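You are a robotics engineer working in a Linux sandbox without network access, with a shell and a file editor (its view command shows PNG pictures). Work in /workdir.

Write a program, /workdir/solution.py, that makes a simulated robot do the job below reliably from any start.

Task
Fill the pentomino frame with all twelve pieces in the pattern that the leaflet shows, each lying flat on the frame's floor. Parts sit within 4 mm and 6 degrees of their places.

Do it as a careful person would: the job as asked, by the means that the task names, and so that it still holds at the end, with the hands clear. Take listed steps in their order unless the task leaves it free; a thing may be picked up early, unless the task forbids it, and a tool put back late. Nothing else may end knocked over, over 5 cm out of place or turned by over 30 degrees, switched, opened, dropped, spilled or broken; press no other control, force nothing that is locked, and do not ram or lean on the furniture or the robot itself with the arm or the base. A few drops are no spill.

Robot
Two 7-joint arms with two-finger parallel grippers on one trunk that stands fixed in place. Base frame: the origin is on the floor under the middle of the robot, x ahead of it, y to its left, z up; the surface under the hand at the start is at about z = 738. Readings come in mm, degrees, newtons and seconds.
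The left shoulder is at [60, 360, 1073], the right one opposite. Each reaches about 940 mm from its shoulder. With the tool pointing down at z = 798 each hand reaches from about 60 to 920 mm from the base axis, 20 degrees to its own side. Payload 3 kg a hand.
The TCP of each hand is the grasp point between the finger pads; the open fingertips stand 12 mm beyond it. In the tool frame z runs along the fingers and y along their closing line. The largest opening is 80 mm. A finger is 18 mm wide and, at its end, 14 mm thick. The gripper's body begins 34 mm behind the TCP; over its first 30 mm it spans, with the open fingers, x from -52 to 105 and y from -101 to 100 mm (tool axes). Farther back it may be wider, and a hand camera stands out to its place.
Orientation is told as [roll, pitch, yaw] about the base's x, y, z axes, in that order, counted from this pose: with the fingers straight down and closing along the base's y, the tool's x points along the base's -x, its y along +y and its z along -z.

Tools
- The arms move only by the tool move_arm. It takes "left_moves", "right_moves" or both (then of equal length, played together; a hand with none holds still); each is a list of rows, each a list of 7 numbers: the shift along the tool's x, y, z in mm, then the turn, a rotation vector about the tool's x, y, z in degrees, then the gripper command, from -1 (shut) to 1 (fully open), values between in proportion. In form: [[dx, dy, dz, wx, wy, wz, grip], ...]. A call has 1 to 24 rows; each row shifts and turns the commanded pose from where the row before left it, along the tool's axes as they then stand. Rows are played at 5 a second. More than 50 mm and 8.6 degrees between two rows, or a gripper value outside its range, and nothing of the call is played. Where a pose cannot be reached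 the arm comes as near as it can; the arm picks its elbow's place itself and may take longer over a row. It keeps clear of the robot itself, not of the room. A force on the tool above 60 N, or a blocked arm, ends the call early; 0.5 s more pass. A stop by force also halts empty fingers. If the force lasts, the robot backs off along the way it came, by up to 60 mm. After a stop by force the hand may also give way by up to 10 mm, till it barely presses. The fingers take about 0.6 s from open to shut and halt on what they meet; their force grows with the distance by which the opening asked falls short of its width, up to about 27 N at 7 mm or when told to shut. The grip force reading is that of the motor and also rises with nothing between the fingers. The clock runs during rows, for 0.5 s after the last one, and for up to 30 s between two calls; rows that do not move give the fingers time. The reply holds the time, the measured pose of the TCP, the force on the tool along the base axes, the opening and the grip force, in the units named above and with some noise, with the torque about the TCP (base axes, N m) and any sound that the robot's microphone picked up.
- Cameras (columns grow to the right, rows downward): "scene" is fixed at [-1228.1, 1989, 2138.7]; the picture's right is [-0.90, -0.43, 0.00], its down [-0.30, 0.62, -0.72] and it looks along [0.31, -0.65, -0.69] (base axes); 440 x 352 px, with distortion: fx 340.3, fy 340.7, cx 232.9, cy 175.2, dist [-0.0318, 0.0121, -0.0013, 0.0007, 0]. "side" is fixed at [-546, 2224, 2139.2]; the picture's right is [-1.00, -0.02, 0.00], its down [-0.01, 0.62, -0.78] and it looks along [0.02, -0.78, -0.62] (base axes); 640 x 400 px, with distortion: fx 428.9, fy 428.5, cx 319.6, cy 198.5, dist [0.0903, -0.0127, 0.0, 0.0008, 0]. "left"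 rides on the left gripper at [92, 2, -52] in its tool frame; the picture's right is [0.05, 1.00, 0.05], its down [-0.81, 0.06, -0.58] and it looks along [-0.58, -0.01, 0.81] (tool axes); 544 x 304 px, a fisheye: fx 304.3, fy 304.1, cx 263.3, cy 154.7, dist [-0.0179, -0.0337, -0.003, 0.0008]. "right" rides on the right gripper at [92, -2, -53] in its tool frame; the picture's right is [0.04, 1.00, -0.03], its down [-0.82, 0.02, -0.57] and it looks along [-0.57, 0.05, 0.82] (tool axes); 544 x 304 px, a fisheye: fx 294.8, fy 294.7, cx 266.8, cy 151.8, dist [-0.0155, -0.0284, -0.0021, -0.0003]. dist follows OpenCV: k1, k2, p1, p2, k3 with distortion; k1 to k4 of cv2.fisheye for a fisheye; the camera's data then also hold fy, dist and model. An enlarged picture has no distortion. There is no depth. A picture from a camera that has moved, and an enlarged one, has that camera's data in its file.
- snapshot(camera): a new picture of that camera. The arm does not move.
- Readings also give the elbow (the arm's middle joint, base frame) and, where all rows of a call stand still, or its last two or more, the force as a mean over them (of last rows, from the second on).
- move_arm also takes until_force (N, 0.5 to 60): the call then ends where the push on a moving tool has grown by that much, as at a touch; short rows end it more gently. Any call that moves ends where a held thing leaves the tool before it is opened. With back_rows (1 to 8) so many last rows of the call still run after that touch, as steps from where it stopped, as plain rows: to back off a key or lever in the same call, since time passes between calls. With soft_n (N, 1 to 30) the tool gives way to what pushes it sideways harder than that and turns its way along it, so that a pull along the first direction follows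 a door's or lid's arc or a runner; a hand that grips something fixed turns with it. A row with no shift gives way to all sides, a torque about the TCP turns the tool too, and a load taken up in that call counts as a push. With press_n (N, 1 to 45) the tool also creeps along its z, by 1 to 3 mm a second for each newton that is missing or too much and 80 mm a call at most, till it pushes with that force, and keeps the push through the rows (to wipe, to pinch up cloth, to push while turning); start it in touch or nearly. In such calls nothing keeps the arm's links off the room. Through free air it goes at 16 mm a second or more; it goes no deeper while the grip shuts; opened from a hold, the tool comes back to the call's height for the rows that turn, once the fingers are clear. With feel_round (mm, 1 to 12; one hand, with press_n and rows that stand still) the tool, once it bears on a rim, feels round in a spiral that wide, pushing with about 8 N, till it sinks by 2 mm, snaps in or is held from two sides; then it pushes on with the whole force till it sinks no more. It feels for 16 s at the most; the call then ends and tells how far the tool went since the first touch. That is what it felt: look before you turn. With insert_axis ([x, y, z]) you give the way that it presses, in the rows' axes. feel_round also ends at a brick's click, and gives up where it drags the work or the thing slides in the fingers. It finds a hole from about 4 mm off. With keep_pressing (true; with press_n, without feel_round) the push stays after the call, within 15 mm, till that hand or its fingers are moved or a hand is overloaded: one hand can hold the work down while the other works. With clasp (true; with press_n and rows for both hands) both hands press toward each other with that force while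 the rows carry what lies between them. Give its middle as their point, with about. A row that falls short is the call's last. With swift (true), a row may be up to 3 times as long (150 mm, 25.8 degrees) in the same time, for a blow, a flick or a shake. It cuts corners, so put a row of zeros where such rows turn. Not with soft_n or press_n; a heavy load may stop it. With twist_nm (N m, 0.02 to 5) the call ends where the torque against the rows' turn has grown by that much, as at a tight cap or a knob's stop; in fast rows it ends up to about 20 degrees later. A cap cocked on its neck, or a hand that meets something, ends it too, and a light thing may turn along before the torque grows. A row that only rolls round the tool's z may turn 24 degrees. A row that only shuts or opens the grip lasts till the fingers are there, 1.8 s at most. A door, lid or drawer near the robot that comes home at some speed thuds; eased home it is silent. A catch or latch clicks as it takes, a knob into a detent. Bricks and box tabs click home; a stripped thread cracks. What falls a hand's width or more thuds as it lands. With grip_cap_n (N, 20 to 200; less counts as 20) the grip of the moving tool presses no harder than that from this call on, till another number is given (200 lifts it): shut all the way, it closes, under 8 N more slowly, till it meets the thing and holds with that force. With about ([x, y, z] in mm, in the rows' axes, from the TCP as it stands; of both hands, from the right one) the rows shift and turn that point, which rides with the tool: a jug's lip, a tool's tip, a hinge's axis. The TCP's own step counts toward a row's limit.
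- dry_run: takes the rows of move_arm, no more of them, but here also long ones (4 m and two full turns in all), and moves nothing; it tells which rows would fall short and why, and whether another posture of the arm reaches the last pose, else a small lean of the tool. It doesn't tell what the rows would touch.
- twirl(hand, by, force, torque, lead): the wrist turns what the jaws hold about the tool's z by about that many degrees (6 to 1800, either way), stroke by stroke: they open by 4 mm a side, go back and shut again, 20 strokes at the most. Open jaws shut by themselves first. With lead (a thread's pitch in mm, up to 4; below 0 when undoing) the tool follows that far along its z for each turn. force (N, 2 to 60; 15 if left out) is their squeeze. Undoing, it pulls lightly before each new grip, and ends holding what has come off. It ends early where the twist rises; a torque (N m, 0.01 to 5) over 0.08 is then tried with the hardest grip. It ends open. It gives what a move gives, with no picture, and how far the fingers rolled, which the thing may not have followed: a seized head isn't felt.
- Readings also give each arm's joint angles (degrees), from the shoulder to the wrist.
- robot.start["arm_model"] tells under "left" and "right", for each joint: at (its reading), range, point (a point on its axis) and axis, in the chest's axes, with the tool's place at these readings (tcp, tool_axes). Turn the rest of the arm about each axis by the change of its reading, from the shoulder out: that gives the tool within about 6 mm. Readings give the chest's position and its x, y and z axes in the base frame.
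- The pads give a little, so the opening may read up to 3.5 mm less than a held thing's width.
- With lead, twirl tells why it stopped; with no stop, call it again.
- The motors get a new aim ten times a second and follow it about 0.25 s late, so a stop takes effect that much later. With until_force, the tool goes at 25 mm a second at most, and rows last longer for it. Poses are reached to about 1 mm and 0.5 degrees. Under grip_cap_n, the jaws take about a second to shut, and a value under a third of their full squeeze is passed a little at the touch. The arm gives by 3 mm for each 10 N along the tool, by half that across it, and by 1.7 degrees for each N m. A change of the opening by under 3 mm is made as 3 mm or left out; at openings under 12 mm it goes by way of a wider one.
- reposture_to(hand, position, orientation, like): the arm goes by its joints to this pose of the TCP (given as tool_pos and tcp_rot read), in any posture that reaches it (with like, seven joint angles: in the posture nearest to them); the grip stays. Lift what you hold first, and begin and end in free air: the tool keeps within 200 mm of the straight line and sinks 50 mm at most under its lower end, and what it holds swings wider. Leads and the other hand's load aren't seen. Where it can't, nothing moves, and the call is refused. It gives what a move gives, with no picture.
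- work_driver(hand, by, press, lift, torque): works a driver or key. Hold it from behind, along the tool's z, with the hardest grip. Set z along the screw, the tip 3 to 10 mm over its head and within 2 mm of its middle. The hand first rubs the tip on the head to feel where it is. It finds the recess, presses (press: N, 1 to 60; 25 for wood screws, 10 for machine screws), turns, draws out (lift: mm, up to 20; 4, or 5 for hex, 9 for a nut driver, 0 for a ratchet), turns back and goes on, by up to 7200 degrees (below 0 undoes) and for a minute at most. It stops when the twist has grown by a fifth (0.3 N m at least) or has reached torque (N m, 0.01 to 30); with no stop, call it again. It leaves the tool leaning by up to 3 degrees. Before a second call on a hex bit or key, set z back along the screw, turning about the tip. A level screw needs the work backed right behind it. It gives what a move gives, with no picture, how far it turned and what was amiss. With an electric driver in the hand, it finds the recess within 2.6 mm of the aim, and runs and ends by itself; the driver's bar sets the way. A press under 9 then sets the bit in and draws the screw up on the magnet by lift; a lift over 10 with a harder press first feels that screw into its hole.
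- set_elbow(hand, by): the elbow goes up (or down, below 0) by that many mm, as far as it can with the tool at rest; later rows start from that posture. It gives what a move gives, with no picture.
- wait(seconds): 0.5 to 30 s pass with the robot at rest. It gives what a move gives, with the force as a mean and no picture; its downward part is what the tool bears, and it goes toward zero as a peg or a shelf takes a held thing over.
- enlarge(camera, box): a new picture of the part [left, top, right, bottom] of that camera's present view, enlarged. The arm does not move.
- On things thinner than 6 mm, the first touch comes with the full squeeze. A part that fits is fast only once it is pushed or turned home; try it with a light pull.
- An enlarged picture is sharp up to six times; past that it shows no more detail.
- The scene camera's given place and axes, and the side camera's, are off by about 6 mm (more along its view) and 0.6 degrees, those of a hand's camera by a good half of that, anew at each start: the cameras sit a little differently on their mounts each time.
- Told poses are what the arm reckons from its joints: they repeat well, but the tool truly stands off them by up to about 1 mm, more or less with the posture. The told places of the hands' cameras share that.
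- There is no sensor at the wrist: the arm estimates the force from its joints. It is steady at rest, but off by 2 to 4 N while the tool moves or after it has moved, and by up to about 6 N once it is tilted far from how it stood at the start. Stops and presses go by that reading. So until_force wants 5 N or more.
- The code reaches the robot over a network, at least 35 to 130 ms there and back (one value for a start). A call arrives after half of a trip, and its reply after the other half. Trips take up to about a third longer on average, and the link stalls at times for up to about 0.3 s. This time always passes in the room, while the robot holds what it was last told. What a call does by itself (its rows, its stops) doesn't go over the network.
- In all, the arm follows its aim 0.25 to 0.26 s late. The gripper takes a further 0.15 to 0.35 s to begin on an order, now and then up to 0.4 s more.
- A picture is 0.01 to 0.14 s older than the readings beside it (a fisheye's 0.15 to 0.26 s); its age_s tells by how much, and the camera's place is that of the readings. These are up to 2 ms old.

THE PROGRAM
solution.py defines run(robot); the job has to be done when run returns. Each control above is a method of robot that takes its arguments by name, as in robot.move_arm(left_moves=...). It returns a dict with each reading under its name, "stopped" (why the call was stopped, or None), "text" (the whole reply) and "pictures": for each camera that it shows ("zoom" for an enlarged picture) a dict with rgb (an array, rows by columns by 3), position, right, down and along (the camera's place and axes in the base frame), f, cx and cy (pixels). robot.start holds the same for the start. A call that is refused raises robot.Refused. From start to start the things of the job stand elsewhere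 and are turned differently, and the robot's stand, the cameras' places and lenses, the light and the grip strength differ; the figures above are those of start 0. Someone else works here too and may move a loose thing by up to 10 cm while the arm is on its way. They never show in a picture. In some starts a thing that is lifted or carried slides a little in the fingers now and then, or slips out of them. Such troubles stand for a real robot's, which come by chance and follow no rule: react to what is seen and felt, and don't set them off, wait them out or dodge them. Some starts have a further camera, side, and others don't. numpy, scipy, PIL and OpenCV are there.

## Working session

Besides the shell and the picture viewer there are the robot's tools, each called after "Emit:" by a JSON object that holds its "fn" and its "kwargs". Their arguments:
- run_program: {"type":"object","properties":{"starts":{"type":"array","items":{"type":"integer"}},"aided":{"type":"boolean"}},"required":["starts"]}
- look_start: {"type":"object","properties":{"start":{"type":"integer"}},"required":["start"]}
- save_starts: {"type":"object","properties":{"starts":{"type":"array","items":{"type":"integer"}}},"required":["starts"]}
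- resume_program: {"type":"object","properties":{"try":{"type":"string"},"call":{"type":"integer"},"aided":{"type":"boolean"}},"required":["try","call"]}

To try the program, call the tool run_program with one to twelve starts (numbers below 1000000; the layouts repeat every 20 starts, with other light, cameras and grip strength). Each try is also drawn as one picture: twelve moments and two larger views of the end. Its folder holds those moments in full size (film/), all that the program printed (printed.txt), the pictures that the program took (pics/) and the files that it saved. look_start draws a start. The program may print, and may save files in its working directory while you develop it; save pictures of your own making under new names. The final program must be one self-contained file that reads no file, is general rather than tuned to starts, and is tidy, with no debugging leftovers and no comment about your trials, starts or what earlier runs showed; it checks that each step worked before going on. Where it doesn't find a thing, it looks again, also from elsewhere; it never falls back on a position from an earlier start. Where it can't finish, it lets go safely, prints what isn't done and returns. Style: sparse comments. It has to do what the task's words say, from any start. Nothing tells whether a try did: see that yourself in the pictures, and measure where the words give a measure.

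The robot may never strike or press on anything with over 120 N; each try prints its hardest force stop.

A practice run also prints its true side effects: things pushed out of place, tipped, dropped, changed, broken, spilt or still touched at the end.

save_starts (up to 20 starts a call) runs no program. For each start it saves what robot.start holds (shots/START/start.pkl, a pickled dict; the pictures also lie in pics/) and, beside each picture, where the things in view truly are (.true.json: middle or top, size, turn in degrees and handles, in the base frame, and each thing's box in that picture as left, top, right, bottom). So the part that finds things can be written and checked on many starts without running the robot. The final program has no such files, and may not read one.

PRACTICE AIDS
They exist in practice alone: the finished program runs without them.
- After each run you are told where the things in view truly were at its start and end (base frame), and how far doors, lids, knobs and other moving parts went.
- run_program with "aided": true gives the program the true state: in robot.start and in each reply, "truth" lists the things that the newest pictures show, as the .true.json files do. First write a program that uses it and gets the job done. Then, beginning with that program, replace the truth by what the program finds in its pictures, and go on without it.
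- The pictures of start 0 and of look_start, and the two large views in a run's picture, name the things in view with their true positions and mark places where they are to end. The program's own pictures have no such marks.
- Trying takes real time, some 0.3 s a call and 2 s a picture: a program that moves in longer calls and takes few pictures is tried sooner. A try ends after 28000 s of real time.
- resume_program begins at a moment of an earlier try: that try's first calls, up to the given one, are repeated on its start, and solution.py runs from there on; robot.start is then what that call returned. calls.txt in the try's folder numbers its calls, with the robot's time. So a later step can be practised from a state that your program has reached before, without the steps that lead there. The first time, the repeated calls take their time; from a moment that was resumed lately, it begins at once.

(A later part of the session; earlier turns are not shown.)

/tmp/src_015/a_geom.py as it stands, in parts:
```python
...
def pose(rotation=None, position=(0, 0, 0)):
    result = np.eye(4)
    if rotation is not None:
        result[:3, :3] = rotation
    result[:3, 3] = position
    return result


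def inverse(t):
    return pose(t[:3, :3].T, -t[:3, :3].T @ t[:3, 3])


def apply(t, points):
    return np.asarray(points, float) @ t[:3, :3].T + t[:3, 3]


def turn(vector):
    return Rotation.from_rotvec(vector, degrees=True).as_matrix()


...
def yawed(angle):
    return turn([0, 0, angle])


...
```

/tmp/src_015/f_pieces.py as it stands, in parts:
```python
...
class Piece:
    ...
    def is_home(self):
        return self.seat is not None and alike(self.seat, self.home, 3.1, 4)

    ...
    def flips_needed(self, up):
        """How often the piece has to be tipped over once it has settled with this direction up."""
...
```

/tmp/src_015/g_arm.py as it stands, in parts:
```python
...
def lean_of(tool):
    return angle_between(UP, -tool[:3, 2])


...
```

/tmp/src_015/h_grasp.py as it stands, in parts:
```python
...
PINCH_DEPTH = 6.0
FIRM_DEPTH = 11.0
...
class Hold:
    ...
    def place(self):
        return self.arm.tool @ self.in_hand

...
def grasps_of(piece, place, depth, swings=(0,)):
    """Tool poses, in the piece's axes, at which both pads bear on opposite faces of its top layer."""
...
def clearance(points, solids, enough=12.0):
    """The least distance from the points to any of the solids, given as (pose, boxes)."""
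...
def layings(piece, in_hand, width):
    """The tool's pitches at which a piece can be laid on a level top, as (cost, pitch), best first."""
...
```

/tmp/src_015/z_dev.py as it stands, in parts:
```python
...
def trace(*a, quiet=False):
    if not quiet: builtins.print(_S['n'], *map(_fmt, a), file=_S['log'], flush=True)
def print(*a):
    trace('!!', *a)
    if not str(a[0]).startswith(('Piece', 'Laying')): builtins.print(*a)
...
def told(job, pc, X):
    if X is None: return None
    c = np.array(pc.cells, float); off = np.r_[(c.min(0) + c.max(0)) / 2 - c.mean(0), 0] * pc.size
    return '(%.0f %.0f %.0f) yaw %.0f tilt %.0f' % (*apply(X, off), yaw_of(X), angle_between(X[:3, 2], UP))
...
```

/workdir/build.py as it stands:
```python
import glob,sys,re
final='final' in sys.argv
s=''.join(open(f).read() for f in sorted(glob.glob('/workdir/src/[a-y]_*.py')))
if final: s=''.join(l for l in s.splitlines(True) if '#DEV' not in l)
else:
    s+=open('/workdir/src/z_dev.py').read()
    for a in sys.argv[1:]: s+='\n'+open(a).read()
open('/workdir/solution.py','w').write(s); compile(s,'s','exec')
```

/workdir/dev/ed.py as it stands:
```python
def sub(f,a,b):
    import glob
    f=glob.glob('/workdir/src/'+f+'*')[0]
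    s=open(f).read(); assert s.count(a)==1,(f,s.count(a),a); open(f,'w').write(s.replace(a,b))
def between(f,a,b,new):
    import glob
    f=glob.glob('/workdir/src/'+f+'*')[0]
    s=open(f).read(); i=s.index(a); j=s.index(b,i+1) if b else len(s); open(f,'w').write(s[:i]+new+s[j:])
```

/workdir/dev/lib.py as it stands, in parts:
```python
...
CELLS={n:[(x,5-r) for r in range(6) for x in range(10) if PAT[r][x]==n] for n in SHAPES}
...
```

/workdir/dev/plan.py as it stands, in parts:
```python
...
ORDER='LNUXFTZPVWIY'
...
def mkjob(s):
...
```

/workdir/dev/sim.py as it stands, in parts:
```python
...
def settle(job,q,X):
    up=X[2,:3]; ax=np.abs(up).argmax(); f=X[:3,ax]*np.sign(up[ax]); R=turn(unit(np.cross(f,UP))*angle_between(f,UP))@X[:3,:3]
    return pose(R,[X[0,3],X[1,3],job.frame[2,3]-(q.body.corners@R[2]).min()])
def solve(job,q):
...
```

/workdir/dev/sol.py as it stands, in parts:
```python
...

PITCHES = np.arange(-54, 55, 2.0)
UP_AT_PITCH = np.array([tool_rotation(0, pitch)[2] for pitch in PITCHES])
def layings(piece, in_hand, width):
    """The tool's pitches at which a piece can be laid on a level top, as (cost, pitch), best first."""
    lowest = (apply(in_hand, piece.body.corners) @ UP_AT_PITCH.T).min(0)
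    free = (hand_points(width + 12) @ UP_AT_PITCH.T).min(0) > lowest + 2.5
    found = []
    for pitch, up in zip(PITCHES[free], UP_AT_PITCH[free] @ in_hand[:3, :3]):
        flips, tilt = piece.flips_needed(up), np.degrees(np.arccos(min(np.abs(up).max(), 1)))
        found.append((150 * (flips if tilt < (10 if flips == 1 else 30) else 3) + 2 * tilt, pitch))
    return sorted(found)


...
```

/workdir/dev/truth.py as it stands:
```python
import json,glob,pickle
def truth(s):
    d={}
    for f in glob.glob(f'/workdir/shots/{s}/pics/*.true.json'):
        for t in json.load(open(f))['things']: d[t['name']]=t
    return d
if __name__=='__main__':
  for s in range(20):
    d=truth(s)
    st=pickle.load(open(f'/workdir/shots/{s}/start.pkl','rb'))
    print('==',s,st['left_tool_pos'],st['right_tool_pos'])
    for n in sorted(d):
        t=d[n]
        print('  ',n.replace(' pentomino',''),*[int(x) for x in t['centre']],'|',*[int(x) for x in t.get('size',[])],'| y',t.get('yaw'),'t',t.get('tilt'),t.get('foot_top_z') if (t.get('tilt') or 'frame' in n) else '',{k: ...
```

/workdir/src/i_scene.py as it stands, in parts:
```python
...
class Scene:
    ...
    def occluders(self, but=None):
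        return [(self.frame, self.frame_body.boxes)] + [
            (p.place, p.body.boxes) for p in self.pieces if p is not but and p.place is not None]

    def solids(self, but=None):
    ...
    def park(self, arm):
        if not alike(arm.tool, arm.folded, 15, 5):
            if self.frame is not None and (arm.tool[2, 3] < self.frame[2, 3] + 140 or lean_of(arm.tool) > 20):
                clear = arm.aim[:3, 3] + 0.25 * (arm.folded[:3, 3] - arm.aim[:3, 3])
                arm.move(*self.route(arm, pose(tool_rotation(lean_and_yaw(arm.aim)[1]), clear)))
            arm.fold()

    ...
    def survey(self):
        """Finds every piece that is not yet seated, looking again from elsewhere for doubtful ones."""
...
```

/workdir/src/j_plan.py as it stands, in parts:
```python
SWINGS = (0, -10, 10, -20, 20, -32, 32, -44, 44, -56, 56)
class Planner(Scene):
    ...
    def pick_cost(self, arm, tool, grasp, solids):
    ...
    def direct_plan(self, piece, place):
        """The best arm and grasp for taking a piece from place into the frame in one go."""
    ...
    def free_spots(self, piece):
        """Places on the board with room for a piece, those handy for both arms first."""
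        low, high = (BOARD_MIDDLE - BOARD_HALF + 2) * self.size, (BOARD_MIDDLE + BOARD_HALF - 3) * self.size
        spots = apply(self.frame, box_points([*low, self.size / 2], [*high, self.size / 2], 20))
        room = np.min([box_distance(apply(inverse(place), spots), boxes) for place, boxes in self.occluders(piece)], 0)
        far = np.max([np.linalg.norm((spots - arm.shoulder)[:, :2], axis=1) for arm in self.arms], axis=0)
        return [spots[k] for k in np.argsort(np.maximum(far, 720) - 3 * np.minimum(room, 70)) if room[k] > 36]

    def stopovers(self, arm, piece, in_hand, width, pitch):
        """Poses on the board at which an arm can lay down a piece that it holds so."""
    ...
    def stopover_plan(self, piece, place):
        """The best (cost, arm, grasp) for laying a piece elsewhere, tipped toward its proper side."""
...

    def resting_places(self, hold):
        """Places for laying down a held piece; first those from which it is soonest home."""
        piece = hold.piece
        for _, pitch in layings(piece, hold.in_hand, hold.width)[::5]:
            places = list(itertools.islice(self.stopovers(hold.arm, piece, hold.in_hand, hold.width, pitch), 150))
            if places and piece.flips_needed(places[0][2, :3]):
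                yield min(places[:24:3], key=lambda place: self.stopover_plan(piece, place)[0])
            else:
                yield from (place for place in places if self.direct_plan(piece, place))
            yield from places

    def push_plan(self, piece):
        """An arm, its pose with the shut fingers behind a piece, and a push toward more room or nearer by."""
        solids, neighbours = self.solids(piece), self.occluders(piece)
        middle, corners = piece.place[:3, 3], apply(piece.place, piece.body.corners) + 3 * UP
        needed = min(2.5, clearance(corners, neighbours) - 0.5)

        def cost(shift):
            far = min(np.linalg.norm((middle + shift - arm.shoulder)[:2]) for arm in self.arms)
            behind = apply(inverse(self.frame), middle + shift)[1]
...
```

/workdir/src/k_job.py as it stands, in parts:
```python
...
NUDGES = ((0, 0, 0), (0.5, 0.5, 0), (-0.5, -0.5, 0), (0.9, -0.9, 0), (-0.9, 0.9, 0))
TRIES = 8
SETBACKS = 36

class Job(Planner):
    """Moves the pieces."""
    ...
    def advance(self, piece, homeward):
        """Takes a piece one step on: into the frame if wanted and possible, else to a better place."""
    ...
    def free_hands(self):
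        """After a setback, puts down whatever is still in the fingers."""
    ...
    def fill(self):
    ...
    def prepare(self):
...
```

```bash
cd /workdir/dev && cat sim.py | head -70; cat plan.py | head -30; python3 - <<'E'
from ed import *
sub('k','TRIES = 8\nSETBACKS = 36','TRIES = 12\nSETBACKS = 48')
E
```

```text
from plan import *
def simpush(q,tool,shift):
    X=q.place; F=apply(tool,np.vstack([finger_points(0),box_points([-9,-14,-4],[9,14,12],3)])); n=int(np.linalg.norm(shift)); w=unit(shift)
    c2=(q.centres**2).sum(1).mean()*0.8+40
    for k in range(n):
        for _ in range(4):
            P=F+w*(k+1); L=apply(inverse(X),P); d=box_distance(L,q.body.boxes); i=d.argmin()
            if d[i]>0.5: break
            g=np.array([box_distance(apply(inverse(X),P[i]+e*.1)[None],q.body.boxes)[0]-d[i] for e in np.eye(3)])*[1,1,0]
            nrm=-unit(g); f=unit(nrm+0.8*w); r=(P[i]-X[:3,3])*[1,1,0]; om=np.cross(r,f)[2]/c2
            a=(0.6-d[i])/max(0.3,(f+om*np.cross(UP,r))@nrm)
            X=pose(yawed(np.degrees(a*om))@X[:3,:3],X[:3,3]+a*f)
    return X
def settle(job,q,X):
    up=X[2,:3]; ax=np.abs(up).argmax(); f=X[:3,ax]*np.sign(up[ax]); R=turn(unit(np.cross(f,UP))*angle_between(f,UP))@X[:3,:3]
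    return pose(R,[X[0,3],X[1,3],job.frame[2,3]-(q.body.corners@R[2]).min()])
def solve(job,q):
    out=[]; job.failed_picks=[]
    for step in range(8):
        arm,g,direct=job.plan(q,True)
        if direct: return True,out
        if g:
            arm.width=g.width; job.held=h=Hold(arm,q,inverse(g.on_piece)); l0=lean_of(q.place@g.on_piece); q.place=None
            pl=next(job.resting_places(h)); job.held=None
            q.place=settle(job,q,pl); out.append('stop(%.0f>%.0f,res%.0f,f%d)'%(l0,lean_of(pl@g.on_piece),np.degrees(np.arccos(min(1,np.abs(pl[2,:3]).max()))),q.flips_needed(q.place[2,:3])))
        else:
            p=job.push_plan(q)
            if not p: return False,out+['NONE']
            job.failed_picks.append(p[1]); q.place=simpush(q,p[1],p[2]); out.append('push(%.0f %.0f l%.0f)'%(*p[2][:2],lean_of(p[1])))
    return False,out
if __name__=='__main__':
    mode=sys.argv[1]; rng=np.random.default_rng(int(sys.argv[2])); N=int(sys.argv[3]); ok=0
    for it in range(N):
        s=int(rng.integers(20)); k=int(rng.integers(12))
        if mode=='given': s,k=[(0,0),(2,10),(4,6),(13,10)][it]
        job=mkjob(s); q=job.pieces[k]
        while mode!='given':
            if mode=='far': X=job.frame@pose(yawed(rng.uniform(0,360)),[rng.uniform(-330,330),rng.uniform(180,228),job.size/2])
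            else:
                f=q.faces(); R=f[rng.integers(len(f))]
                X=settle(job,q,job.frame@pose(yawed(rng.uniform(0,360))@R,[rng.uniform(-330,330),rng.uniform(-60,170),0]))
                if q.flips_needed(X[2,:3]) in ((0,3) if len(f)>1 else ()): continue
            if clearance(apply(X,q.sketch.points),job.occluders(q),20)>10 and min(np.linalg.norm((X[:3,3]-a.shoulder)[:2]) for a in job.arms)<868: q.place=X; break
        for p in job.pieces[:k]: p.seat=p.home; p.place=job.frame@p.home
        u=apply(inverse(job.frame),q.place[:3,3]); d=min(np.linalg.norm((q.place[:3,3]-a.shoulder)[:2]) for a in job.arms); f0=q.flips_needed(q.place[2,:3]); t0=time.time()
        r,out=solve(job,q); ok+=r
        if not r or len(out)>(2 if mode=='far' else 0): print(it,s,q.name,'u%.0f v%.0f d%.0f f%d'%(u[0],u[1],d,f0),'ok' if r else 'FAILED',*out,'%.0fs'%(time.time()-t0),flush=True)
    print(ok,'of',N)
from lib import *
from truth import truth
sol.trace=lambda *a,**k:None
ORDER='LNUXFTZPVWIY'
class FR:
    def __init__(s,n): s.start=pickle.load(open(f'/workdir/shots/{n}/start.pkl','rb'))
def mkjob(s):
    T={**truth((s+20)%40),**truth(s)}
    job=Job(FR(s)); F,p=frame_truth(T); job.adopt({},F,p); job.leaflet=(-290,290)
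    job.pieces=[Piece(n,CELLS[n],np.zeros(3),p) for n in ORDER]; P={q.name:q for q in job.pieces}
    for nm,t in T.items():
        if nm.endswith(' pentomino'):
            n,X=piece_truth(t,p)
            if t['tilt']>1:
                loc=apply(inverse(F),X[:3,3])[:2]/p-BOARD_MIDDLE; k=(np.abs(loc)-BOARD_HALF).argmax()
                out=F[:3,k]*np.sign(loc[k]); sg=1 if t['foot_top_z'][0]<F[2,3]-6 else -1
                R=turn(np.cross(UP,out)*sg*t['tilt']); X=pose(R@X[:3,:3],t['centre']+R@(X[:3,3]-t['centre']))
            P[n].place=X
    return job
if __name__=='__main__':
  for s in map(int,sys.argv[1:]):
    job=mkjob(s); out=[]; t0=time.time()
    for q in job.pieces:
        if q.place is None: out.append(q.name+'?'); continue
        arm,g,direct=job.plan(q,True)
        if not direct:
            u=apply(inverse(job.frame),q.place[:3,3])
            out.append('%s%s(u%.0f v%.0f t%.0f d%.0f%s)'%('' if g else 'FAIL ',q.name,u[0],u[1],angle_between(q.place[:3,2],UP),min(np.linalg.norm((q.place[:3,3]-a.shoulder)[:2]) for a in job.arms),' lean%.0f'%lean_of(q.place@g.on_piece) if g else (lambda d:' drag %s lean%.0f'%(d[2],lean_of(d[1])) if d else ' NODRAG')(job.push_plan(q))))
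        q.seat=q.home; q.place=job.frame@q.home
    print(s,*out,'%.0fs'%(time.time()-t0),flush=True)
```

```bash
cd /workdir/dev && head -12 lib.py; export OMP_NUM_THREADS=1; (timeout 500 python3 sim.py far 5 60 > a.txt 2>&1 &) ; timeout 500 python3 plan.py $(seq 0 19) > b.txt 2>&1; cat b.txt; timeout 300 python3 sim.py flip 5 25 | tail -30; cat a.txt
```

```text
import glob,pickle,sys,time,json
_src=''.join(open(f).read() for f in sorted(glob.glob('/workdir/src/[a-y]_*.py')))
open('/workdir/dev/sol.py','w').write(_src)
sys.path.insert(0,'/workdir/dev')
import sol
from sol import *
np.set_printoptions(precision=2,suppress=True,linewidth=170)
PAT=["LLLLTTTPPI","LNNNFTPPPI","NNFFFTVVVI","UUXFZZWWVI","UXXXZWWYVI","UUXZZWYYYY"]
CELLS={n:[(x,5-r) for r in range(6) for x in range(10) if PAT[r][x]==n] for n in SHAPES}
COL=dict(brown='L',orange='N',blue='U',yellow='X',pink='F',teal='T',green='Z',beige='P',purple='V',red='W',black='I',cream='Y')
STARTS=[101,202,304,407,512,614,717,819]
def load(s): return pickle.load(open(f'/workdir/runs/007_start{s}/out.pkl','rb'))
0 FAIL L(u-164 v211 t0 d734 drag [-37.    64.09   0.  ] lean0) W(u411 v-59 t17 d515 lean7) Y(u-395 v2 t0 d499 lean44) 3s
1 1s
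2 N(u-188 v177 t0 d806 lean10) F(u414 v47 t18 d577 lean4) FAIL I(u-27 v227 t0 d862 drag [-37.   -64.09   0.  ] lean36) 9s
3 P(u-279 v155 t0 d793 lean10) W(u-141 v167 t0 d807 lean10) 1s
4 FAIL Z(u-142 v197 t0 d861 drag [-37.    64.09   0.  ] lean36) Y(u328 v-107 t16 d450 lean18) 5s
5 1s
6 L(u-393 v42 t0 d640 lean0) 1s
7 1s
8 N(u-382 v-25 t0 d519 lean32) 1s
9 V(u-134 v167 t0 d827 lean10) W(u-391 v138 t0 d770 lean20) 1s
10 1s
11 U(u-51 v196 t0 d846 lean32) Z(u-211 v186 t0 d829 lean20) Y(u271 v-120 t12 d451 lean2) 2s
12 X(u-233 v204 t0 d856 lean32) I(u-41 v154 t0 d809 lean20) 2s
13 FAIL I(u-53 v212 t0 d808 drag [-71.48  19.15   0.  ] lean15) 2s
14 Z(u-159 v174 t0 d837 lean20) 1s
15 L(u-156 v198 t0 d792 lean20) F(u410 v119 t20 d701 lean19) I(u-46 v175 t0 d815 lean10) 2s
16 T(u200 v210 t0 d803 lean20) V(u-3 v188 t0 d840 lean20) 2s
17 F(u411 v56 t21 d574 lean28) Z(u-184 v181 t0 d845 lean20) I(u-77 v158 t0 d828 lean20) 2s
18 L(u-390 v160 t0 d653 lean32) F(u404 v119 t19 d672 lean14) T(u-164 v192 t0 d735 lean0) 3s
19 U(u-326 v-105 t26 d500 lean6) X(u370 v137 t0 d705 lean44) W(u386 v-57 t0 d511 lean44) 2s
0 13 W u87 v155 d788 f1 ok stop(20>54,res16,f0) 1s
1 12 Y u-146 v43 d728 f1 ok stop(20>54,res16,f0) 2s
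2 2 X u-297 v-50 d567 f1 ok stop(32>54,res4,f0) 2s
3 19 Z u213 v51 d655 f1 ok stop(32>52,res6,f0) 2s
4 2 X u-285 v154 d772 f1 ok stop(20>54,res16,f0) 2s
5 16 V u-321 v170 d761 f1 ok stop(32>34,res24,f0) 1s
6 7 T u325 v77 d621 f1 ok stop(56>28,res6,f0) 2s
7 14 N u-162 v-43 d627 f1 ok stop(20>54,res16,f0) 2s
8 19 N u-304 v6 d610 f2 FAILED stop(0>0,res0,f2) stop(0>0,res0,f2) stop(0>0,res0,f2) stop(0>0,res0,f2) stop(0>0,res0,f2) stop(0>0,res0,f2) stop(0>0,res0,f2) stop(0>0,res0,f2) 67s
9 8 X u-246 v-11 d575 f1 ok stop(32>54,res4,f0) 2s
10 18 X u137 v129 d687 f1 ok stop(20>54,res16,f0) 2s
11 9 P u-180 v-22 d648 f1 ok stop(56>26,res8,f0) 2s
12 5 Z u301 v70 d608 f2 ok stop(44>42,res4,f1) stop(32>54,res4,f0) 10s
13 17 Z u327 v-21 d502 f1 ok stop(32>54,res4,f0) 2s
14 7 I u46 v167 d780 f1 ok stop(32>54,res4,f0) 2s
15 4 V u-272 v51 d712 f1 ok stop(32>54,res4,f0) 2s
16 14 Y u-262 v97 d742 f1 ok stop(44>44,res2,f0) 2s
17 1 F u228 v-9 d585 f1 ok stop(10>54,res26,f0) 2s
18 14 Z u282 v46 d589 f2 ok stop(44>42,res4,f1) stop(32>54,res4,f0) 11s
19 13 T u-262 v144 d687 f1 ok stop(20>54,res16,f0) 2s
20 10 N u-305 v-31 d489 f2 FAILED stop(0>0,res0,f2) stop(0>0,res0,f2) stop(0>0,res0,f2) stop(0>0,res0,f2) stop(0>0,res0,f2) stop(0>0,res0,f2) stop(0>0,res0,f2) stop(0>0,res0,f2) 69s
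21 5 Y u66 v92 d712 f1 ok stop(44>44,res2,f0) 2s
22 16 P u222 v60 d652 f1 ok stop(32>52,res6,f0) 2s
23 8 W u-233 v145 d725 f1 ok stop(20>54,res16,f0) 1s
24 17 Z u-258 v-5 d652 f1 ok stop(44>30,res16,f0) 2s
23 of 25
60 of 60
```

```bash
cd /workdir/dev && export OMP_NUM_THREADS=1 && cat > flip2.py <<'E'
from sim import *
rng=np.random.default_rng(int(sys.argv[1]))
for name in sys.argv[2]:
  for s in map(int,sys.argv[3:]):
    job=mkjob(s); k=ORDER.index(name); q=job.pieces[k]
    while True:
        X=settle(job,q,job.frame@pose(yawed(rng.uniform(0,360))@turn([180,0,0]),[rng.uniform(-330,330),rng.uniform(-60,170),0]))
        if clearance(apply(X,q.sketch.points),job.occluders(q),20)>10 and min(np.linalg.norm((X[:3,3]-a.shoulder)[:2]) for a in job.arms)<868: q.place=X; break
    for p in job.pieces[:k]: p.seat=p.home; p.place=job.frame@p.home
    t0=time.time(); r,out=solve(job,q)
    print(s,name,'%.1f'%job.size,'ok' if r else 'FAILED',*out[:5],'%.0fs'%(time.time()-t0),flush=True)
E
cat > flip3.py <<'E'
from plan import *
for name in 'FLNPYZ':
  for size in (18.6,19.0,19.4,19.9):
    q=Piece(name,CELLS[name],np.zeros(3),size); X=pose(turn([180,0,0])); res=[]
    for depth in (FIRM_DEPTH,PINCH_DEPTH):
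        for g in grasps_of(q,X,depth,SWINGS):
            L=layings(q,inverse(g.on_piece),g.width)
            if L and L[0][0]<299: res.append((round(L[0][0]),round(g.width),round(g.off_centre),round(lean_of(X@g.on_piece)),depth))
    print(name,size,len(res),sorted(res)[:4])
E
python3 flip3.py
```

```text
F 18.6 63 [(150, 18, 25, 44, 6.0), (150, 18, 25, 44, 11.0), (150, 18, 25, 56, 6.0), (150, 18, 25, 56, 6.0)]
F 19.0 63 [(150, 18, 25, 44, 6.0), (150, 18, 25, 44, 11.0), (150, 18, 25, 56, 6.0), (150, 18, 25, 56, 6.0)]
F 19.4 63 [(150, 19, 26, 44, 6.0), (150, 19, 26, 44, 11.0), (150, 19, 26, 56, 6.0), (150, 19, 26, 56, 6.0)]
F 19.9 66 [(150, 19, 26, 44, 6.0), (150, 19, 26, 44, 6.0), (150, 19, 26, 44, 11.0), (150, 19, 26, 44, 11.0)]
L 18.6 179 [(150, 18, 4, 44, 6.0), (150, 18, 4, 44, 11.0), (150, 18, 4, 56, 6.0), (150, 18, 4, 56, 6.0)]
L 19.0 175 [(150, 18, 4, 44, 6.0), (150, 18, 4, 44, 11.0), (150, 18, 4, 56, 6.0), (150, 18, 4, 56, 6.0)]
L 19.4 175 [(150, 19, 4, 44, 6.0), (150, 19, 4, 44, 11.0), (150, 19, 4, 56, 6.0), (150, 19, 4, 56, 6.0)]
L 19.9 174 [(150, 19, 4, 44, 6.0), (150, 19, 4, 44, 11.0), (150, 19, 4, 56, 6.0), (150, 19, 4, 56, 6.0)]
N 18.6 8 [(150, 37, 22, 44, 6.0), (150, 37, 22, 44, 11.0), (150, 37, 22, 56, 6.0), (150, 37, 22, 56, 6.0)]
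N 19.0 8 [(150, 37, 22, 44, 6.0), (150, 37, 22, 44, 11.0), (150, 37, 22, 56, 6.0), (150, 37, 22, 56, 6.0)]
N 19.4 8 [(150, 38, 22, 44, 6.0), (150, 38, 22, 44, 11.0), (150, 38, 22, 56, 6.0), (150, 38, 22, 56, 6.0)]
N 19.9 8 [(150, 39, 23, 44, 6.0), (150, 39, 23, 44, 11.0), (150, 39, 23, 56, 6.0), (150, 39, 23, 56, 6.0)]
P 18.6 94 [(150, 18, 26, 44, 6.0), (150, 18, 26, 44, 11.0), (150, 18, 26, 56, 6.0), (150, 18, 26, 56, 6.0)]
P 19.0 92 [(150, 18, 26, 44, 6.0), (150, 18, 26, 44, 11.0), (150, 18, 26, 56, 6.0), (150, 18, 26, 56, 6.0)]
P 19.4 94 [(150, 19, 27, 44, 6.0), (150, 19, 27, 44, 11.0), (150, 19, 27, 56, 6.0), (150, 19, 27, 56, 6.0)]
P 19.9 95 [(150, 19, 28, 44, 6.0), (150, 19, 28, 44, 6.0), (150, 19, 28, 44, 11.0), (150, 19, 28, 44, 11.0)]
Y 18.6 135 [(150, 18, 14, 44, 6.0), (150, 18, 14, 44, 11.0), (150, 18, 14, 56, 6.0), (150, 18, 14, 56, 6.0)]
Y 19.0 131 [(150, 18, 14, 44, 6.0), (150, 18, 14, 44, 11.0), (150, 18, 14, 56, 6.0), (150, 18, 14, 56, 6.0)]
Y 19.4 131 [(150, 19, 15, 44, 6.0), (150, 19, 15, 44, 11.0), (150, 19, 15, 56, 6.0), (150, 19, 15, 56, 6.0)]
Y 19.9 131 [(150, 19, 15, 44, 6.0), (150, 19, 15, 44, 6.0), (150, 19, 15, 44, 11.0), (150, 19, 15, 44, 11.0)]
Z 18.6 80 [(150, 37, 19, 44, 6.0), (150, 37, 19, 44, 6.0), (150, 37, 19, 44, 11.0), (150, 37, 19, 44, 11.0)]
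Z 19.0 76 [(150, 37, 19, 44, 6.0), (150, 37, 19, 44, 6.0), (150, 37, 19, 44, 11.0), (150, 37, 19, 44, 11.0)]
Z 19.4 76 [(150, 38, 19, 44, 6.0), (150, 38, 19, 44, 6.0), (150, 38, 19, 44, 11.0), (150, 38, 19, 44, 11.0)]
Z 19.9 78 [(150, 39, 20, 44, 6.0), (150, 39, 20, 44, 6.0), (150, 39, 20, 44, 11.0), (150, 39, 20, 44, 11.0)]
```

```bash
cd /workdir/dev && export OMP_NUM_THREADS=1 && cat > flip4.py <<'E'
from sim import *
for s in (19,10,2):
    job=mkjob(s); k=1; q=job.pieces[k]
    for p in job.pieces[:k]: p.seat=p.home; p.place=job.frame@p.home
    X0=pose(turn([180,0,0]))
    G=[(g,L) for d in (FIRM_DEPTH,PINCH_DEPTH) for g in grasps_of(q,X0,d,SWINGS) for L in [layings(q,inverse(g.on_piece),g.width)] if L and L[0][0]<299]
    for spot in job.free_spots(q)[:40:8]:
        row=''
        for yaw in range(0,360,15):
            X=pose(yawed(yaw)@turn([180,0,0]),spot); c='.'
            for (g,L),arm in itertools.product(G,job.arms):
                if np.isfinite(job.pick_cost(arm,X@g.on_piece,g,job.solids(q))):
                    if c=='.': c=arm.hand[0]
                    if any(next(job.stopovers(arm,q,inverse(g.on_piece),g.width,p),None) is not None for m,p in L[:12:5] if m<299): c=arm.hand[0].upper(); break
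            row+=c
        print(s,apply(inverse(job.frame),spot).round(),row,flush=True)
E
timeout 550 python3 flip4.py
```

```text
19 [179. -52.   9.] ........................
19 [-178.  -52.    9.] ......RR............L...
19 [-217.  -52.    9.] .....RRRRR..L...........
19 [-158.  -14.    9.] ........................
19 [100. 135.   9.] ........................
10 [177. -15.  10.] ........................
10 [295. -15.  10.] ......L..............RR.
10 [157.   5.  10.] ........................
10 [-196.  -54.   10.] ......RR...............L
10 [314.   5.  10.] .....L......RR........R.
2 [186. -15.  10.] ........................
2 [-225.  -53.   10.] ......R..............LL.
2 [-147.  -15.   10.] ........................
2 [-127.  138.   10.] ........................
2 [-147.  138.   10.] ........................
```

```bash
cd /workdir/dev && export OMP_NUM_THREADS=1 && python3 - <<'E'
from ed import *
between('j','    def resting_places(self, hold):','    def push_plan','''    def tippable(self, piece, first, places):
        """Of places with the same wrong side up as the first, the handiest for tipping the piece over."""
        solids, limit = self.solids(piece), FLIP_COST * piece.flips_needed(first[2, :3])
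        grasps = [grasp for grasp in grasps_of(piece, first, FIRM_DEPTH, SWINGS)
                  if any(cost < limit for cost, _ in layings(piece, inverse(grasp.on_piece), grasp.width))]

        def handy(place):
            askew = [pose(yawed(yaw) @ place[:3, :3], place[:3, 3]) for yaw in (-4, 4)]
            return any(all(np.isfinite(self.pick_cost(arm, t @ grasp.on_piece, grasp, solids)) for t in askew)
                       for grasp, arm in itertools.product(grasps, self.arms))

        return sorted(itertools.islice(filter(handy, places), 6), key=lambda t: self.stopover_plan(piece, t)[0])

    def resting_places(self, hold):
        """Places for laying down a held piece; first those from which it is soonest home."""
        piece = hold.piece
        for _, pitch in layings(piece, hold.in_hand, hold.width)[::5]:
            further = self.stopovers(hold.arm, piece, hold.in_hand, hold.width, pitch)
            places = list(itertools.islice(further, 150))
            if places and piece.flips_needed(places[0][2, :3]):
                yield from self.tippable(piece, places[0], itertools.chain(places, further))
            else:
                yield from (place for place in places if self.direct_plan(piece, place))
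            yield from places

''')
sub('h','found.append((150 * (flips','found.append((FLIP_COST * (flips')
sub('h','PITCHES = np.arange','FLIP_COST = 150\nPITCHES = np.arange')
E
(timeout 550 python3 flip2.py 1 N 19 10 2 4 7 12 13 18 > a.txt 2>&1 &); timeout 550 python3 flip2.py 2 FLPYZ 0 3 12 16 > b.txt 2>&1; cat a.txt b.txt
```

```text
19 N 18.7 ok stop(0>0,res0,f2) stop(32>54,res4,f1) stop(20>54,res16,f0) 18s
10 N 19.6 ok stop(0>0,res0,f2) stop(32>54,res4,f1) stop(32>52,res6,f0) 16s
2 N 19.1 ok stop(0>0,res0,f2) stop(32>54,res4,f1) stop(20>54,res16,f0) 17s
4 N 18.9 ok stop(10>10,res0,f2) stop(32>54,res4,f1) stop(20>54,res16,f0) 17s
7 N 19.6 ok stop(0>0,res0,f2) stop(32>54,res4,f1) stop(20>54,res16,f0) 16s
12 N 19.7 ok stop(32>54,res4,f1) stop(10>54,res26,f0) 9s
13 N 19.0 ok stop(0>0,res0,f2) stop(32>54,res4,f1) stop(32>52,res6,f0) 15s
18 N 18.7 ok stop(56>34,res0,f1) stop(32>52,res6,f0) 8s
0 F 19.1 ok stop(0>0,res0,f2) stop(32>54,res4,f1) stop(32>54,res4,f0) 15s
3 F 19.7 ok stop(44>46,res0,f1) stop(56>28,res6,f0) 10s
12 F 19.7 ok stop(44>46,res0,f1) stop(44>44,res2,f0) 6s
16 F 19.9 ok stop(44>46,res0,f1) stop(32>54,res4,f0) 8s
0 L 19.1 ok stop(32>54,res4,f1) stop(20>54,res16,f0) 10s
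3 L 19.7 ok stop(44>40,res6,f1) stop(44>44,res2,f0) 6s
12 L 19.7 ok stop(0>0,res0,f2) stop(32>54,res4,f1) stop(32>54,res4,f0) 16s
16 L 19.9 ok stop(0>0,res0,f2) stop(44>46,res0,f1) stop(32>54,res4,f0) 17s
0 P 19.1 ok stop(56>32,res2,f1) stop(44>44,res2,f0) 7s
3 P 19.7 ok stop(44>46,res0,f1) stop(56>28,res6,f0) 8s
12 P 19.7 ok stop(0>0,res0,f2) stop(32>54,res4,f1) stop(32>54,res4,f0) stop(20>20,res0,f0) 15s
16 P 19.9 ok stop(32>54,res4,f1) stop(32>54,res4,f0) 7s
0 Y 19.1 ok stop(44>44,res2,f1) stop(20>54,res16,f0) 7s
3 Y 19.7 ok stop(44>46,res0,f1) stop(20>54,res16,f0) 8s
12 Y 19.7 ok stop(0>0,res0,f2) stop(44>46,res0,f1) stop(20>54,res16,f0) 15s
16 Y 19.9 ok stop(44>46,res0,f1) stop(32>54,res4,f0) 8s
0 Z 19.1 ok stop(56>26,res8,f1) stop(56>28,res6,f0) 11s
3 Z 19.7 ok stop(20>20,res0,f2) stop(44>46,res0,f1) stop(56>28,res6,f0) 19s
12 Z 19.7 ok stop(32>54,res4,f1) stop(32>50,res8,f0) 10s
16 Z 19.9 ok stop(32>54,res4,f1) stop(32>54,res4,f0) 10s
```

```bash
cd /workdir/dev && cat > probe_flip.py <<'E'

def _test(robot):
    rng = np.random.default_rng(int(robot.start['left_tool_pos'][0] * 10 + robot.start['right_tool_pos'][1] * 1000) % 100000)
    job = Job(robot); job.prepare(); job.survey()
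    for name in ['N', *rng.choice(list('FLPYZ'), 2, replace=False)]:
        q = [p for p in job.pieces if p.name == name][0]
        q.flips_needed = lambda up, q=q: Piece.flips_needed(q, np.asarray(up) * [1, 1, -1])
        for _ in range(6):
            try:
                if job.stale or q.place is None: job.survey()
                if q.place is None or q.place[2, 2] < -0.8: break
                job.advance(q, False)
            except Setback as s:
                print('Piece spoil', s); job.stale = True; job.free_hands()
        del q.flips_needed
        trace('SPOILT', name, told(job, q, q.place))
    job.stale = True
    job.fill()
    for arm in job.arms: job.park(arm)
    print('left:', [p.name for p in job.pieces if not p.is_home()], 'tries', [p.tries for p in job.pieces])
E
cd .. && python3 build.py dev/probe_flip.py
```

```text
(no output)
```

Emit:
{"fn": "run_program", "kwargs": {"starts": [7000,7004,7011,7013,7015,7018], "aided": true}}

```text
start 7000: the program ran to its end; ended at 1252 s after 774 calls; force stops 0; side effects: none; picture: runs/017_start7000/film.png
truly, at the start (base frame, mm): blue pentomino middle [711.0, 38.0, 761.0], turned -130.0 degrees; yellow pentomino middle [754.0, -307.0, 761.0], turned 47.0 degrees; green pentomino middle [570.0, -213.0, 761.0], turned -164.0 degrees; red pentomino middle [580.0, -363.0, 758.0], turned 27.0 degrees; cream pentomino middle [556.0, 451.0, 761.0], turned -30.0 degrees; purple pentomino middle [688.0, -126.0, 761.0], turned 52.0 degrees; black pentomino middle [752.0, 171.0, 761.0], turned -128.0 degrees; pink pentomino middle [793.0, -107.0, 761.0], turned 95.0 degrees; orange pentomino middle [472.0, 310.0, 761.0], turned -104.0 degrees; teal pentomino middle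 [670.0, 221.0, 761.0], turned 87.0 degrees; brown pentomino middle [786.0, 247.0, 761.0], turned 121.0 degrees; beige pentomino middle [542.0, 332.0, 761.0], turned -33.0 degrees; orange t-shirt middle [579.0, 594.0, 786.0], its own corners (two of the hem, then the upper outer ends) [[522.0, 565.0, 744.0], [572.0, 607.0, 743.0], [680.0, 596.0, 743.0], [611.0, 542.0, 743.0]], the middle of its top edge [617.0, 586.0, 798.0], 15% lying open; pentomino frame middle [591.0, 54.0, 762.0], turned -84.0 degrees; pentomino board middle [662.0, 62.0, 749.0], turned -84.0 degrees; t-shirt box middle [586.0, 602.0, 767.0], turned -174.0 degrees
truly, at the end (base frame, mm): blue pentomino middle [555.0, 129.0, 773.0], turned -84.0 degrees; yellow pentomino middle [558.0, 101.0, 773.0], turned 6.0 degrees; green pentomino middle [562.0, 64.0, 773.0], turned 96.0 degrees; red pentomino middle [566.0, 26.0, 773.0], turned -84.0 degrees; cream pentomino middle [560.0, -5.0, 773.0], turned -84.0 degrees; purple pentomino middle [587.0, 6.0, 773.0], turned -84.0 degrees; black pentomino middle [610.0, -30.0, 773.0], turned -84.0 degrees; pink pentomino middle [598.0, 86.0, 773.0], turned -85.0 degrees; orange pentomino middle [605.0, 115.0, 773.0], turned -85.0 degrees; teal pentomino middle [621.0, 50.0, 773.0], turned -85.0 degrees; brown pentomino middle [624.0, 117.0, 773.0], turned -84.0 degrees; beige pentomino middle [635.0, 11.0, 773.0], turned -85.0 degrees
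left: [] tries [3, 4, 1, 1, 1, 1, 3, 1, 1, 2, 1, 2]

start 7004: the program ran to its end; ended at 1066 s after 686 calls; force stops 0; side effects: none; picture: runs/017_start7004/film.png
truly, at the start (base frame, mm): blue pentomino middle [561.0, 205.0, 745.0], turned -83.0 degrees; yellow pentomino middle [668.0, -372.0, 758.0], turned 162.0 degrees; green pentomino middle [857.0, -35.0, 758.0], turned 37.0 degrees; red pentomino middle [602.0, -438.0, 758.0], turned 164.0 degrees; cream pentomino middle [498.0, -459.0, 754.0], turned 13.0 degrees; purple pentomino middle [750.0, -464.0, 758.0], turned 23.0 degrees; black pentomino middle [781.0, -141.0, 758.0], turned 65.0 degrees; pink pentomino middle [793.0, -393.0, 758.0], turned -132.0 degrees; orange pentomino middle [803.0, 188.0, 758.0], turned 154.0 degrees; teal pentomino middle [781.0, 23.0, 758.0], turned -162.0 degrees; brown pentomino middle [555.0, 66.0, 751.0], turned -136.0 degrees; beige pentomino middle [811.0, -301.0, 758.0], turned -51.0 degrees; pentomino frame middle [644.0, -151.0, 759.0], turned -97.0 degrees; pentomino board middle [714.0, -160.0, 747.0], turned -97.0 degrees; orange t-shirt middle [750.0, 379.0, 784.0], its own corners (two of the hem, then the upper outer ends) [[688.0, 362.0, 742.0], [746.0, 392.0, 741.0], [848.0, 357.0, 741.0], [769.0, 319.0, 741.0]], the middle of its top edge [783.0, 363.0, 797.0], 15% lying open; t-shirt box middle [759.0, 384.0, 767.0], turned 173.0 degrees
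truly, at the end (base frame, mm): blue pentomino middle [625.0, -73.0, 770.0], turned -97.0 degrees; yellow pentomino middle [622.0, -101.0, 770.0], turned 83.0 degrees; green pentomino middle [618.0, -138.0, 770.0], turned -97.0 degrees; red pentomino middle [613.0, -175.0, 770.0], turned -97.0 degrees; cream pentomino middle [600.0, -202.0, 770.0], turned -97.0 degrees; purple pentomino middle [630.0, -197.0, 770.0], turned -97.0 degrees; black pentomino middle [643.0, -237.0, 770.0], turned 83.0 degrees; pink pentomino middle [657.0, -124.0, 770.0], turned -97.0 degrees; orange pentomino middle [671.0, -98.0, 770.0], turned -97.0 degrees; teal pentomino middle [672.0, -164.0, 770.0], turned -97.0 degrees; brown pentomino middle [689.0, -100.0, 770.0], turned -97.0 degrees; beige pentomino middle [676.0, -203.0, 770.0], turned -97.0 degrees
left: [] tries [3, 1, 1, 1, 1, 1, 1, 1, 1, 1, 1, 2]

start 7011: the program ran to its end; ended at 1233 s after 787 calls; force stops 0; side effects: none; picture: runs/017_start7011/film.png
truly, at the start (base frame, mm): blue pentomino middle [847.0, -53.0, 768.0], turned -177.0 degrees; yellow pentomino middle [838.0, -176.0, 768.0], turned -164.0 degrees; green pentomino middle [850.0, 108.0, 768.0], turned 52.0 degrees; red pentomino middle [777.0, 275.0, 768.0], turned 97.0 degrees; cream pentomino middle [509.0, -359.0, 762.0], turned 176.0 degrees; purple pentomino middle [730.0, -470.0, 768.0], turned 63.0 degrees; black pentomino middle [766.0, -69.0, 768.0], turned -17.0 degrees; pink pentomino middle [659.0, -284.0, 768.0], turned 94.0 degrees; orange pentomino middle [601.0, -459.0, 768.0], turned -43.0 degrees; teal pentomino middle [747.0, 68.0, 768.0], turned 105.0 degrees; brown pentomino middle [714.0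, 193.0, 768.0], turned -88.0 degrees; beige pentomino middle [594.0, 122.0, 768.0], turned -23.0 degrees; pentomino frame middle [650.0, -90.0, 769.0], turned -94.0 degrees; orange t-shirt middle [730.0, 444.0, 794.0], its own corners (two of the hem, then the upper outer ends) [[669.0, 424.0, 751.0], [726.0, 457.0, 750.0], [830.0, 428.0, 750.0], [746.0, 388.0, 750.0]], the middle of its top edge [768.0, 426.0, 804.0], 15% lying open; pentomino board middle [723.0, -96.0, 756.0], turned -94.0 degrees; t-shirt box middle [739.0, 450.0, 776.0], turned 176.0 degrees
truly, at the end (base frame, mm): blue pentomino middle [626.0, -10.0, 780.0], turned -94.0 degrees; yellow pentomino middle [625.0, -38.0, 780.0], turned -94.0 degrees; green pentomino middle [622.0, -76.0, 780.0], turned 86.0 degrees; red pentomino middle [620.0, -116.0, 780.0], turned -94.0 degrees; cream pentomino middle [608.0, -145.0, 780.0], turned -94.0 degrees; purple pentomino middle [638.0, -137.0, 780.0], turned -94.0 degrees; black pentomino middle [654.0, -177.0, 780.0], turned -94.0 degrees; pink pentomino middle [663.0, -60.0, 780.0], turned -95.0 degrees; orange pentomino middle [675.0, -33.0, 780.0], turned -95.0 degrees; teal pentomino middle [679.0, -102.0, 780.0], turned -94.0 degrees; brown pentomino middle [693.0, -34.0, 780.0], turned -94.0 degrees; beige pentomino middle [686.0, -141.0, 780.0], turned -94.0 degrees
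left: [] tries [1, 4, 2, 1, 1, 1, 3, 3, 1, 1, 1, 2]

start 7013: the program ran to its end; ended at 1169 s after 747 calls; force stops 0; side effects: none; picture: runs/017_start7013/film.png
truly, at the start (base frame, mm): blue pentomino middle [702.0, 441.0, 767.0], turned 76.0 degrees; yellow pentomino middle [683.0, 248.0, 767.0], turned 106.0 degrees; green pentomino middle [578.0, -151.0, 767.0], turned -92.0 degrees; red pentomino middle [766.0, 239.0, 767.0], turned 18.0 degrees; cream pentomino middle [551.0, -298.0, 767.0], turned 113.0 degrees; purple pentomino middle [703.0, -120.0, 767.0], turned -124.0 degrees; black pentomino middle [827.0, 106.0, 767.0], turned -162.0 degrees; pink pentomino middle [721.0, -270.0, 767.0], turned 1.0 degrees; orange pentomino middle [486.0, 271.0, 761.0], turned -163.0 degrees; teal pentomino middle [828.0, -174.0, 767.0], turned 99.0 degrees; brown pentomino middle [557.0, 408.0, 767.0], turned -17.0 degrees; beige pentomino middle [747.0, 16.0, 767.0], turned -136.0 degrees; pentomino frame middle [619.0, 37.0, 768.0], turned -86.0 degrees; orange t-shirt middle [622.0, 578.0, 793.0], its own corners (two of the hem, then the upper outer ends) [[564.0, 549.0, 750.0], [616.0, 590.0, 749.0], [723.0, 576.0, 749.0], [651.0, 524.0, 749.0]], the middle of its top edge [659.0, 569.0, 805.0], 15% lying open; pentomino board middle [690.0, 42.0, 755.0], turned -86.0 degrees; t-shirt box middle [630.0, 585.0, 776.0], turned -176.0 degrees
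truly, at the end (base frame, mm): blue pentomino middle [586.0, 112.0, 778.0], turned -86.0 degrees; yellow pentomino middle [588.0, 84.0, 778.0], turned 94.0 degrees; green pentomino middle [591.0, 46.0, 778.0], turned 93.0 degrees; red pentomino middle [593.0, 8.0, 778.0], turned -86.0 degrees; cream pentomino middle [585.0, -21.0, 778.0], turned -86.0 degrees; purple pentomino middle [613.0, -10.0, 778.0], turned -86.0 degrees; black pentomino middle [634.0, -47.0, 778.0], turned -86.0 degrees; pink pentomino middle [627.0, 68.0, 778.0], turned -86.0 degrees; orange pentomino middle [635.0, 96.0, 778.0], turned -86.0 degrees; teal pentomino middle [649.0, 31.0, 778.0], turned -86.0 degrees; brown pentomino middle [654.0, 97.0, 778.0], turned -86.0 degrees; beige pentomino middle [660.0, -7.0, 778.0], turned -86.0 degrees
left: [] tries [1, 4, 1, 1, 3, 1, 3, 1, 1, 1, 2, 1]

start 7015: the program ran to its end; ended at 1668 s after 899 calls; force stops 0; side effects: none; picture: runs/017_start7015/film.png
truly, at the start (base frame, mm): blue pentomino middle [499.0, 295.0, 750.0], turned 170.0 degrees; yellow pentomino middle [703.0, -194.0, 757.0], turned -85.0 degrees; green pentomino middle [663.0, 328.0, 757.0], turned -120.0 degrees; red pentomino middle [578.0, -237.0, 757.0], turned 35.0 degrees; cream pentomino middle [570.0, -400.0, 757.0], turned 107.0 degrees; purple pentomino middle [672.0, 162.0, 757.0], turned 122.0 degrees; black pentomino middle [794.0, 5.0, 757.0], turned -179.0 degrees; pink pentomino middle [757.0, -451.0, 753.0], turned 127.0 degrees; orange pentomino middle [736.0, 268.0, 757.0], turned -81.0 degrees; teal pentomino middle [808.0, -275.0, 757.0], turned -135.0 degrees; brown pentomino middle [819.0, 122.0, 757.0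], turned 95.0 degrees; beige pentomino middle [748.0, -140.0, 757.0], turned 41.0 degrees; pentomino frame middle [621.0, -47.0, 758.0], turned -88.0 degrees; pentomino board middle [692.0, -45.0, 745.0], turned -88.0 degrees; orange t-shirt middle [647.0, 489.0, 780.0], its own corners (two of the hem, then the upper outer ends) [[587.0, 467.0, 740.0], [640.0, 506.0, 739.0], [747.0, 487.0, 739.0], [672.0, 433.0, 739.0]], the middle of its top edge [685.0, 477.0, 790.0], 16% lying open
truly, at the end (base frame, mm): blue pentomino middle [591.0, 29.0, 768.0], turned -88.0 degrees; yellow pentomino middle [592.0, 1.0, 768.0], turned -88.0 degrees; green pentomino middle [594.0, -37.0, 768.0], turned 92.0 degrees; red pentomino middle [595.0, -75.0, 768.0], turned -88.0 degrees; cream pentomino middle [586.0, -105.0, 768.0], turned -88.0 degrees; purple pentomino middle [614.0, -94.0, 768.0], turned -88.0 degrees; black pentomino middle [634.0, -131.0, 768.0], turned -88.0 degrees; pink pentomino middle [631.0, -17.0, 768.0], turned -89.0 degrees; orange pentomino middle [640.0, 11.0, 768.0], turned -88.0 degrees; teal pentomino middle [651.0, -54.0, 768.0], turned -88.0 degrees; brown pentomino middle [658.0, 11.0, 768.0], turned -88.0 degrees; beige pentomino middle [661.0, -92.0, 768.0], turned -88.0 degrees
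left: [] tries [2, 8, 1, 1, 3, 1, 1, 1, 1, 1, 2, 3]

start 7018: the program ran to its end; ended at 1356 s after 761 calls; force stops 0; side effects: none; picture: runs/017_start7018/film.png
truly, at the start (base frame, mm): blue pentomino middle [439.0, 214.0, 744.0], turned 101.0 degrees; yellow pentomino middle [792.0, -233.0, 757.0], turned -114.0 degrees; green pentomino middle [659.0, -212.0, 757.0], turned 122.0 degrees; red pentomino middle [558.0, -316.0, 757.0], turned 30.0 degrees; cream pentomino middle [714.0, 240.0, 757.0], turned 82.0 degrees; purple pentomino middle [596.0, 127.0, 757.0], turned -20.0 degrees; black pentomino middle [742.0, 33.0, 757.0], turned 146.0 degrees; pink pentomino middle [731.0, -435.0, 755.0], turned -161.0 degrees; orange pentomino middle [567.0, -230.0, 757.0], turned -64.0 degrees; teal pentomino middle [757.0, 143.0, 757.0], turned -151.0 degrees; brown pentomino middle [721.0, 360.0, 757.0], turned 51.0 degrees; beige pentomino middle [743.0, -57.0, 757.0], turned -39.0 degrees; pentomino frame middle [581.0, -41.0, 758.0], turned -86.0 degrees; pentomino board middle [651.0, -36.0, 746.0], turned -86.0 degrees; orange t-shirt middle [584.0, 499.0, 783.0], its own corners (two of the hem, then the upper outer ends) [[525.0, 471.0, 740.0], [577.0, 511.0, 740.0], [684.0, 497.0, 740.0], [613.0, 445.0, 740.0]], the middle of its top edge [624.0, 490.0, 792.0], 15% lying open; t-shirt box middle [591.0, 506.0, 763.0], turned -176.0 degrees
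truly, at the end (base frame, mm): blue pentomino middle [548.0, 32.0, 769.0], turned -86.0 degrees; yellow pentomino middle [551.0, 5.0, 769.0], turned -176.0 degrees; green pentomino middle [553.0, -32.0, 769.0], turned -86.0 degrees; red pentomino middle [555.0, -70.0, 769.0], turned -86.0 degrees; cream pentomino middle [548.0, -100.0, 769.0], turned -86.0 degrees; purple pentomino middle [576.0, -89.0, 769.0], turned -85.0 degrees; black pentomino middle [597.0, -124.0, 769.0], turned 94.0 degrees; pink pentomino middle [589.0, -11.0, 769.0], turned -87.0 degrees; orange pentomino middle [597.0, 17.0, 769.0], turned -86.0 degrees; teal pentomino middle [610.0, -48.0, 769.0], turned -86.0 degrees; brown pentomino middle [615.0, 18.0, 769.0], turned -86.0 degrees; beige pentomino middle [622.0, -85.0, 769.0], turned -86.0 degrees
left: [] tries [2, 3, 1, 1, 2, 2, 1, 3, 1, 1, 1, 1]
```

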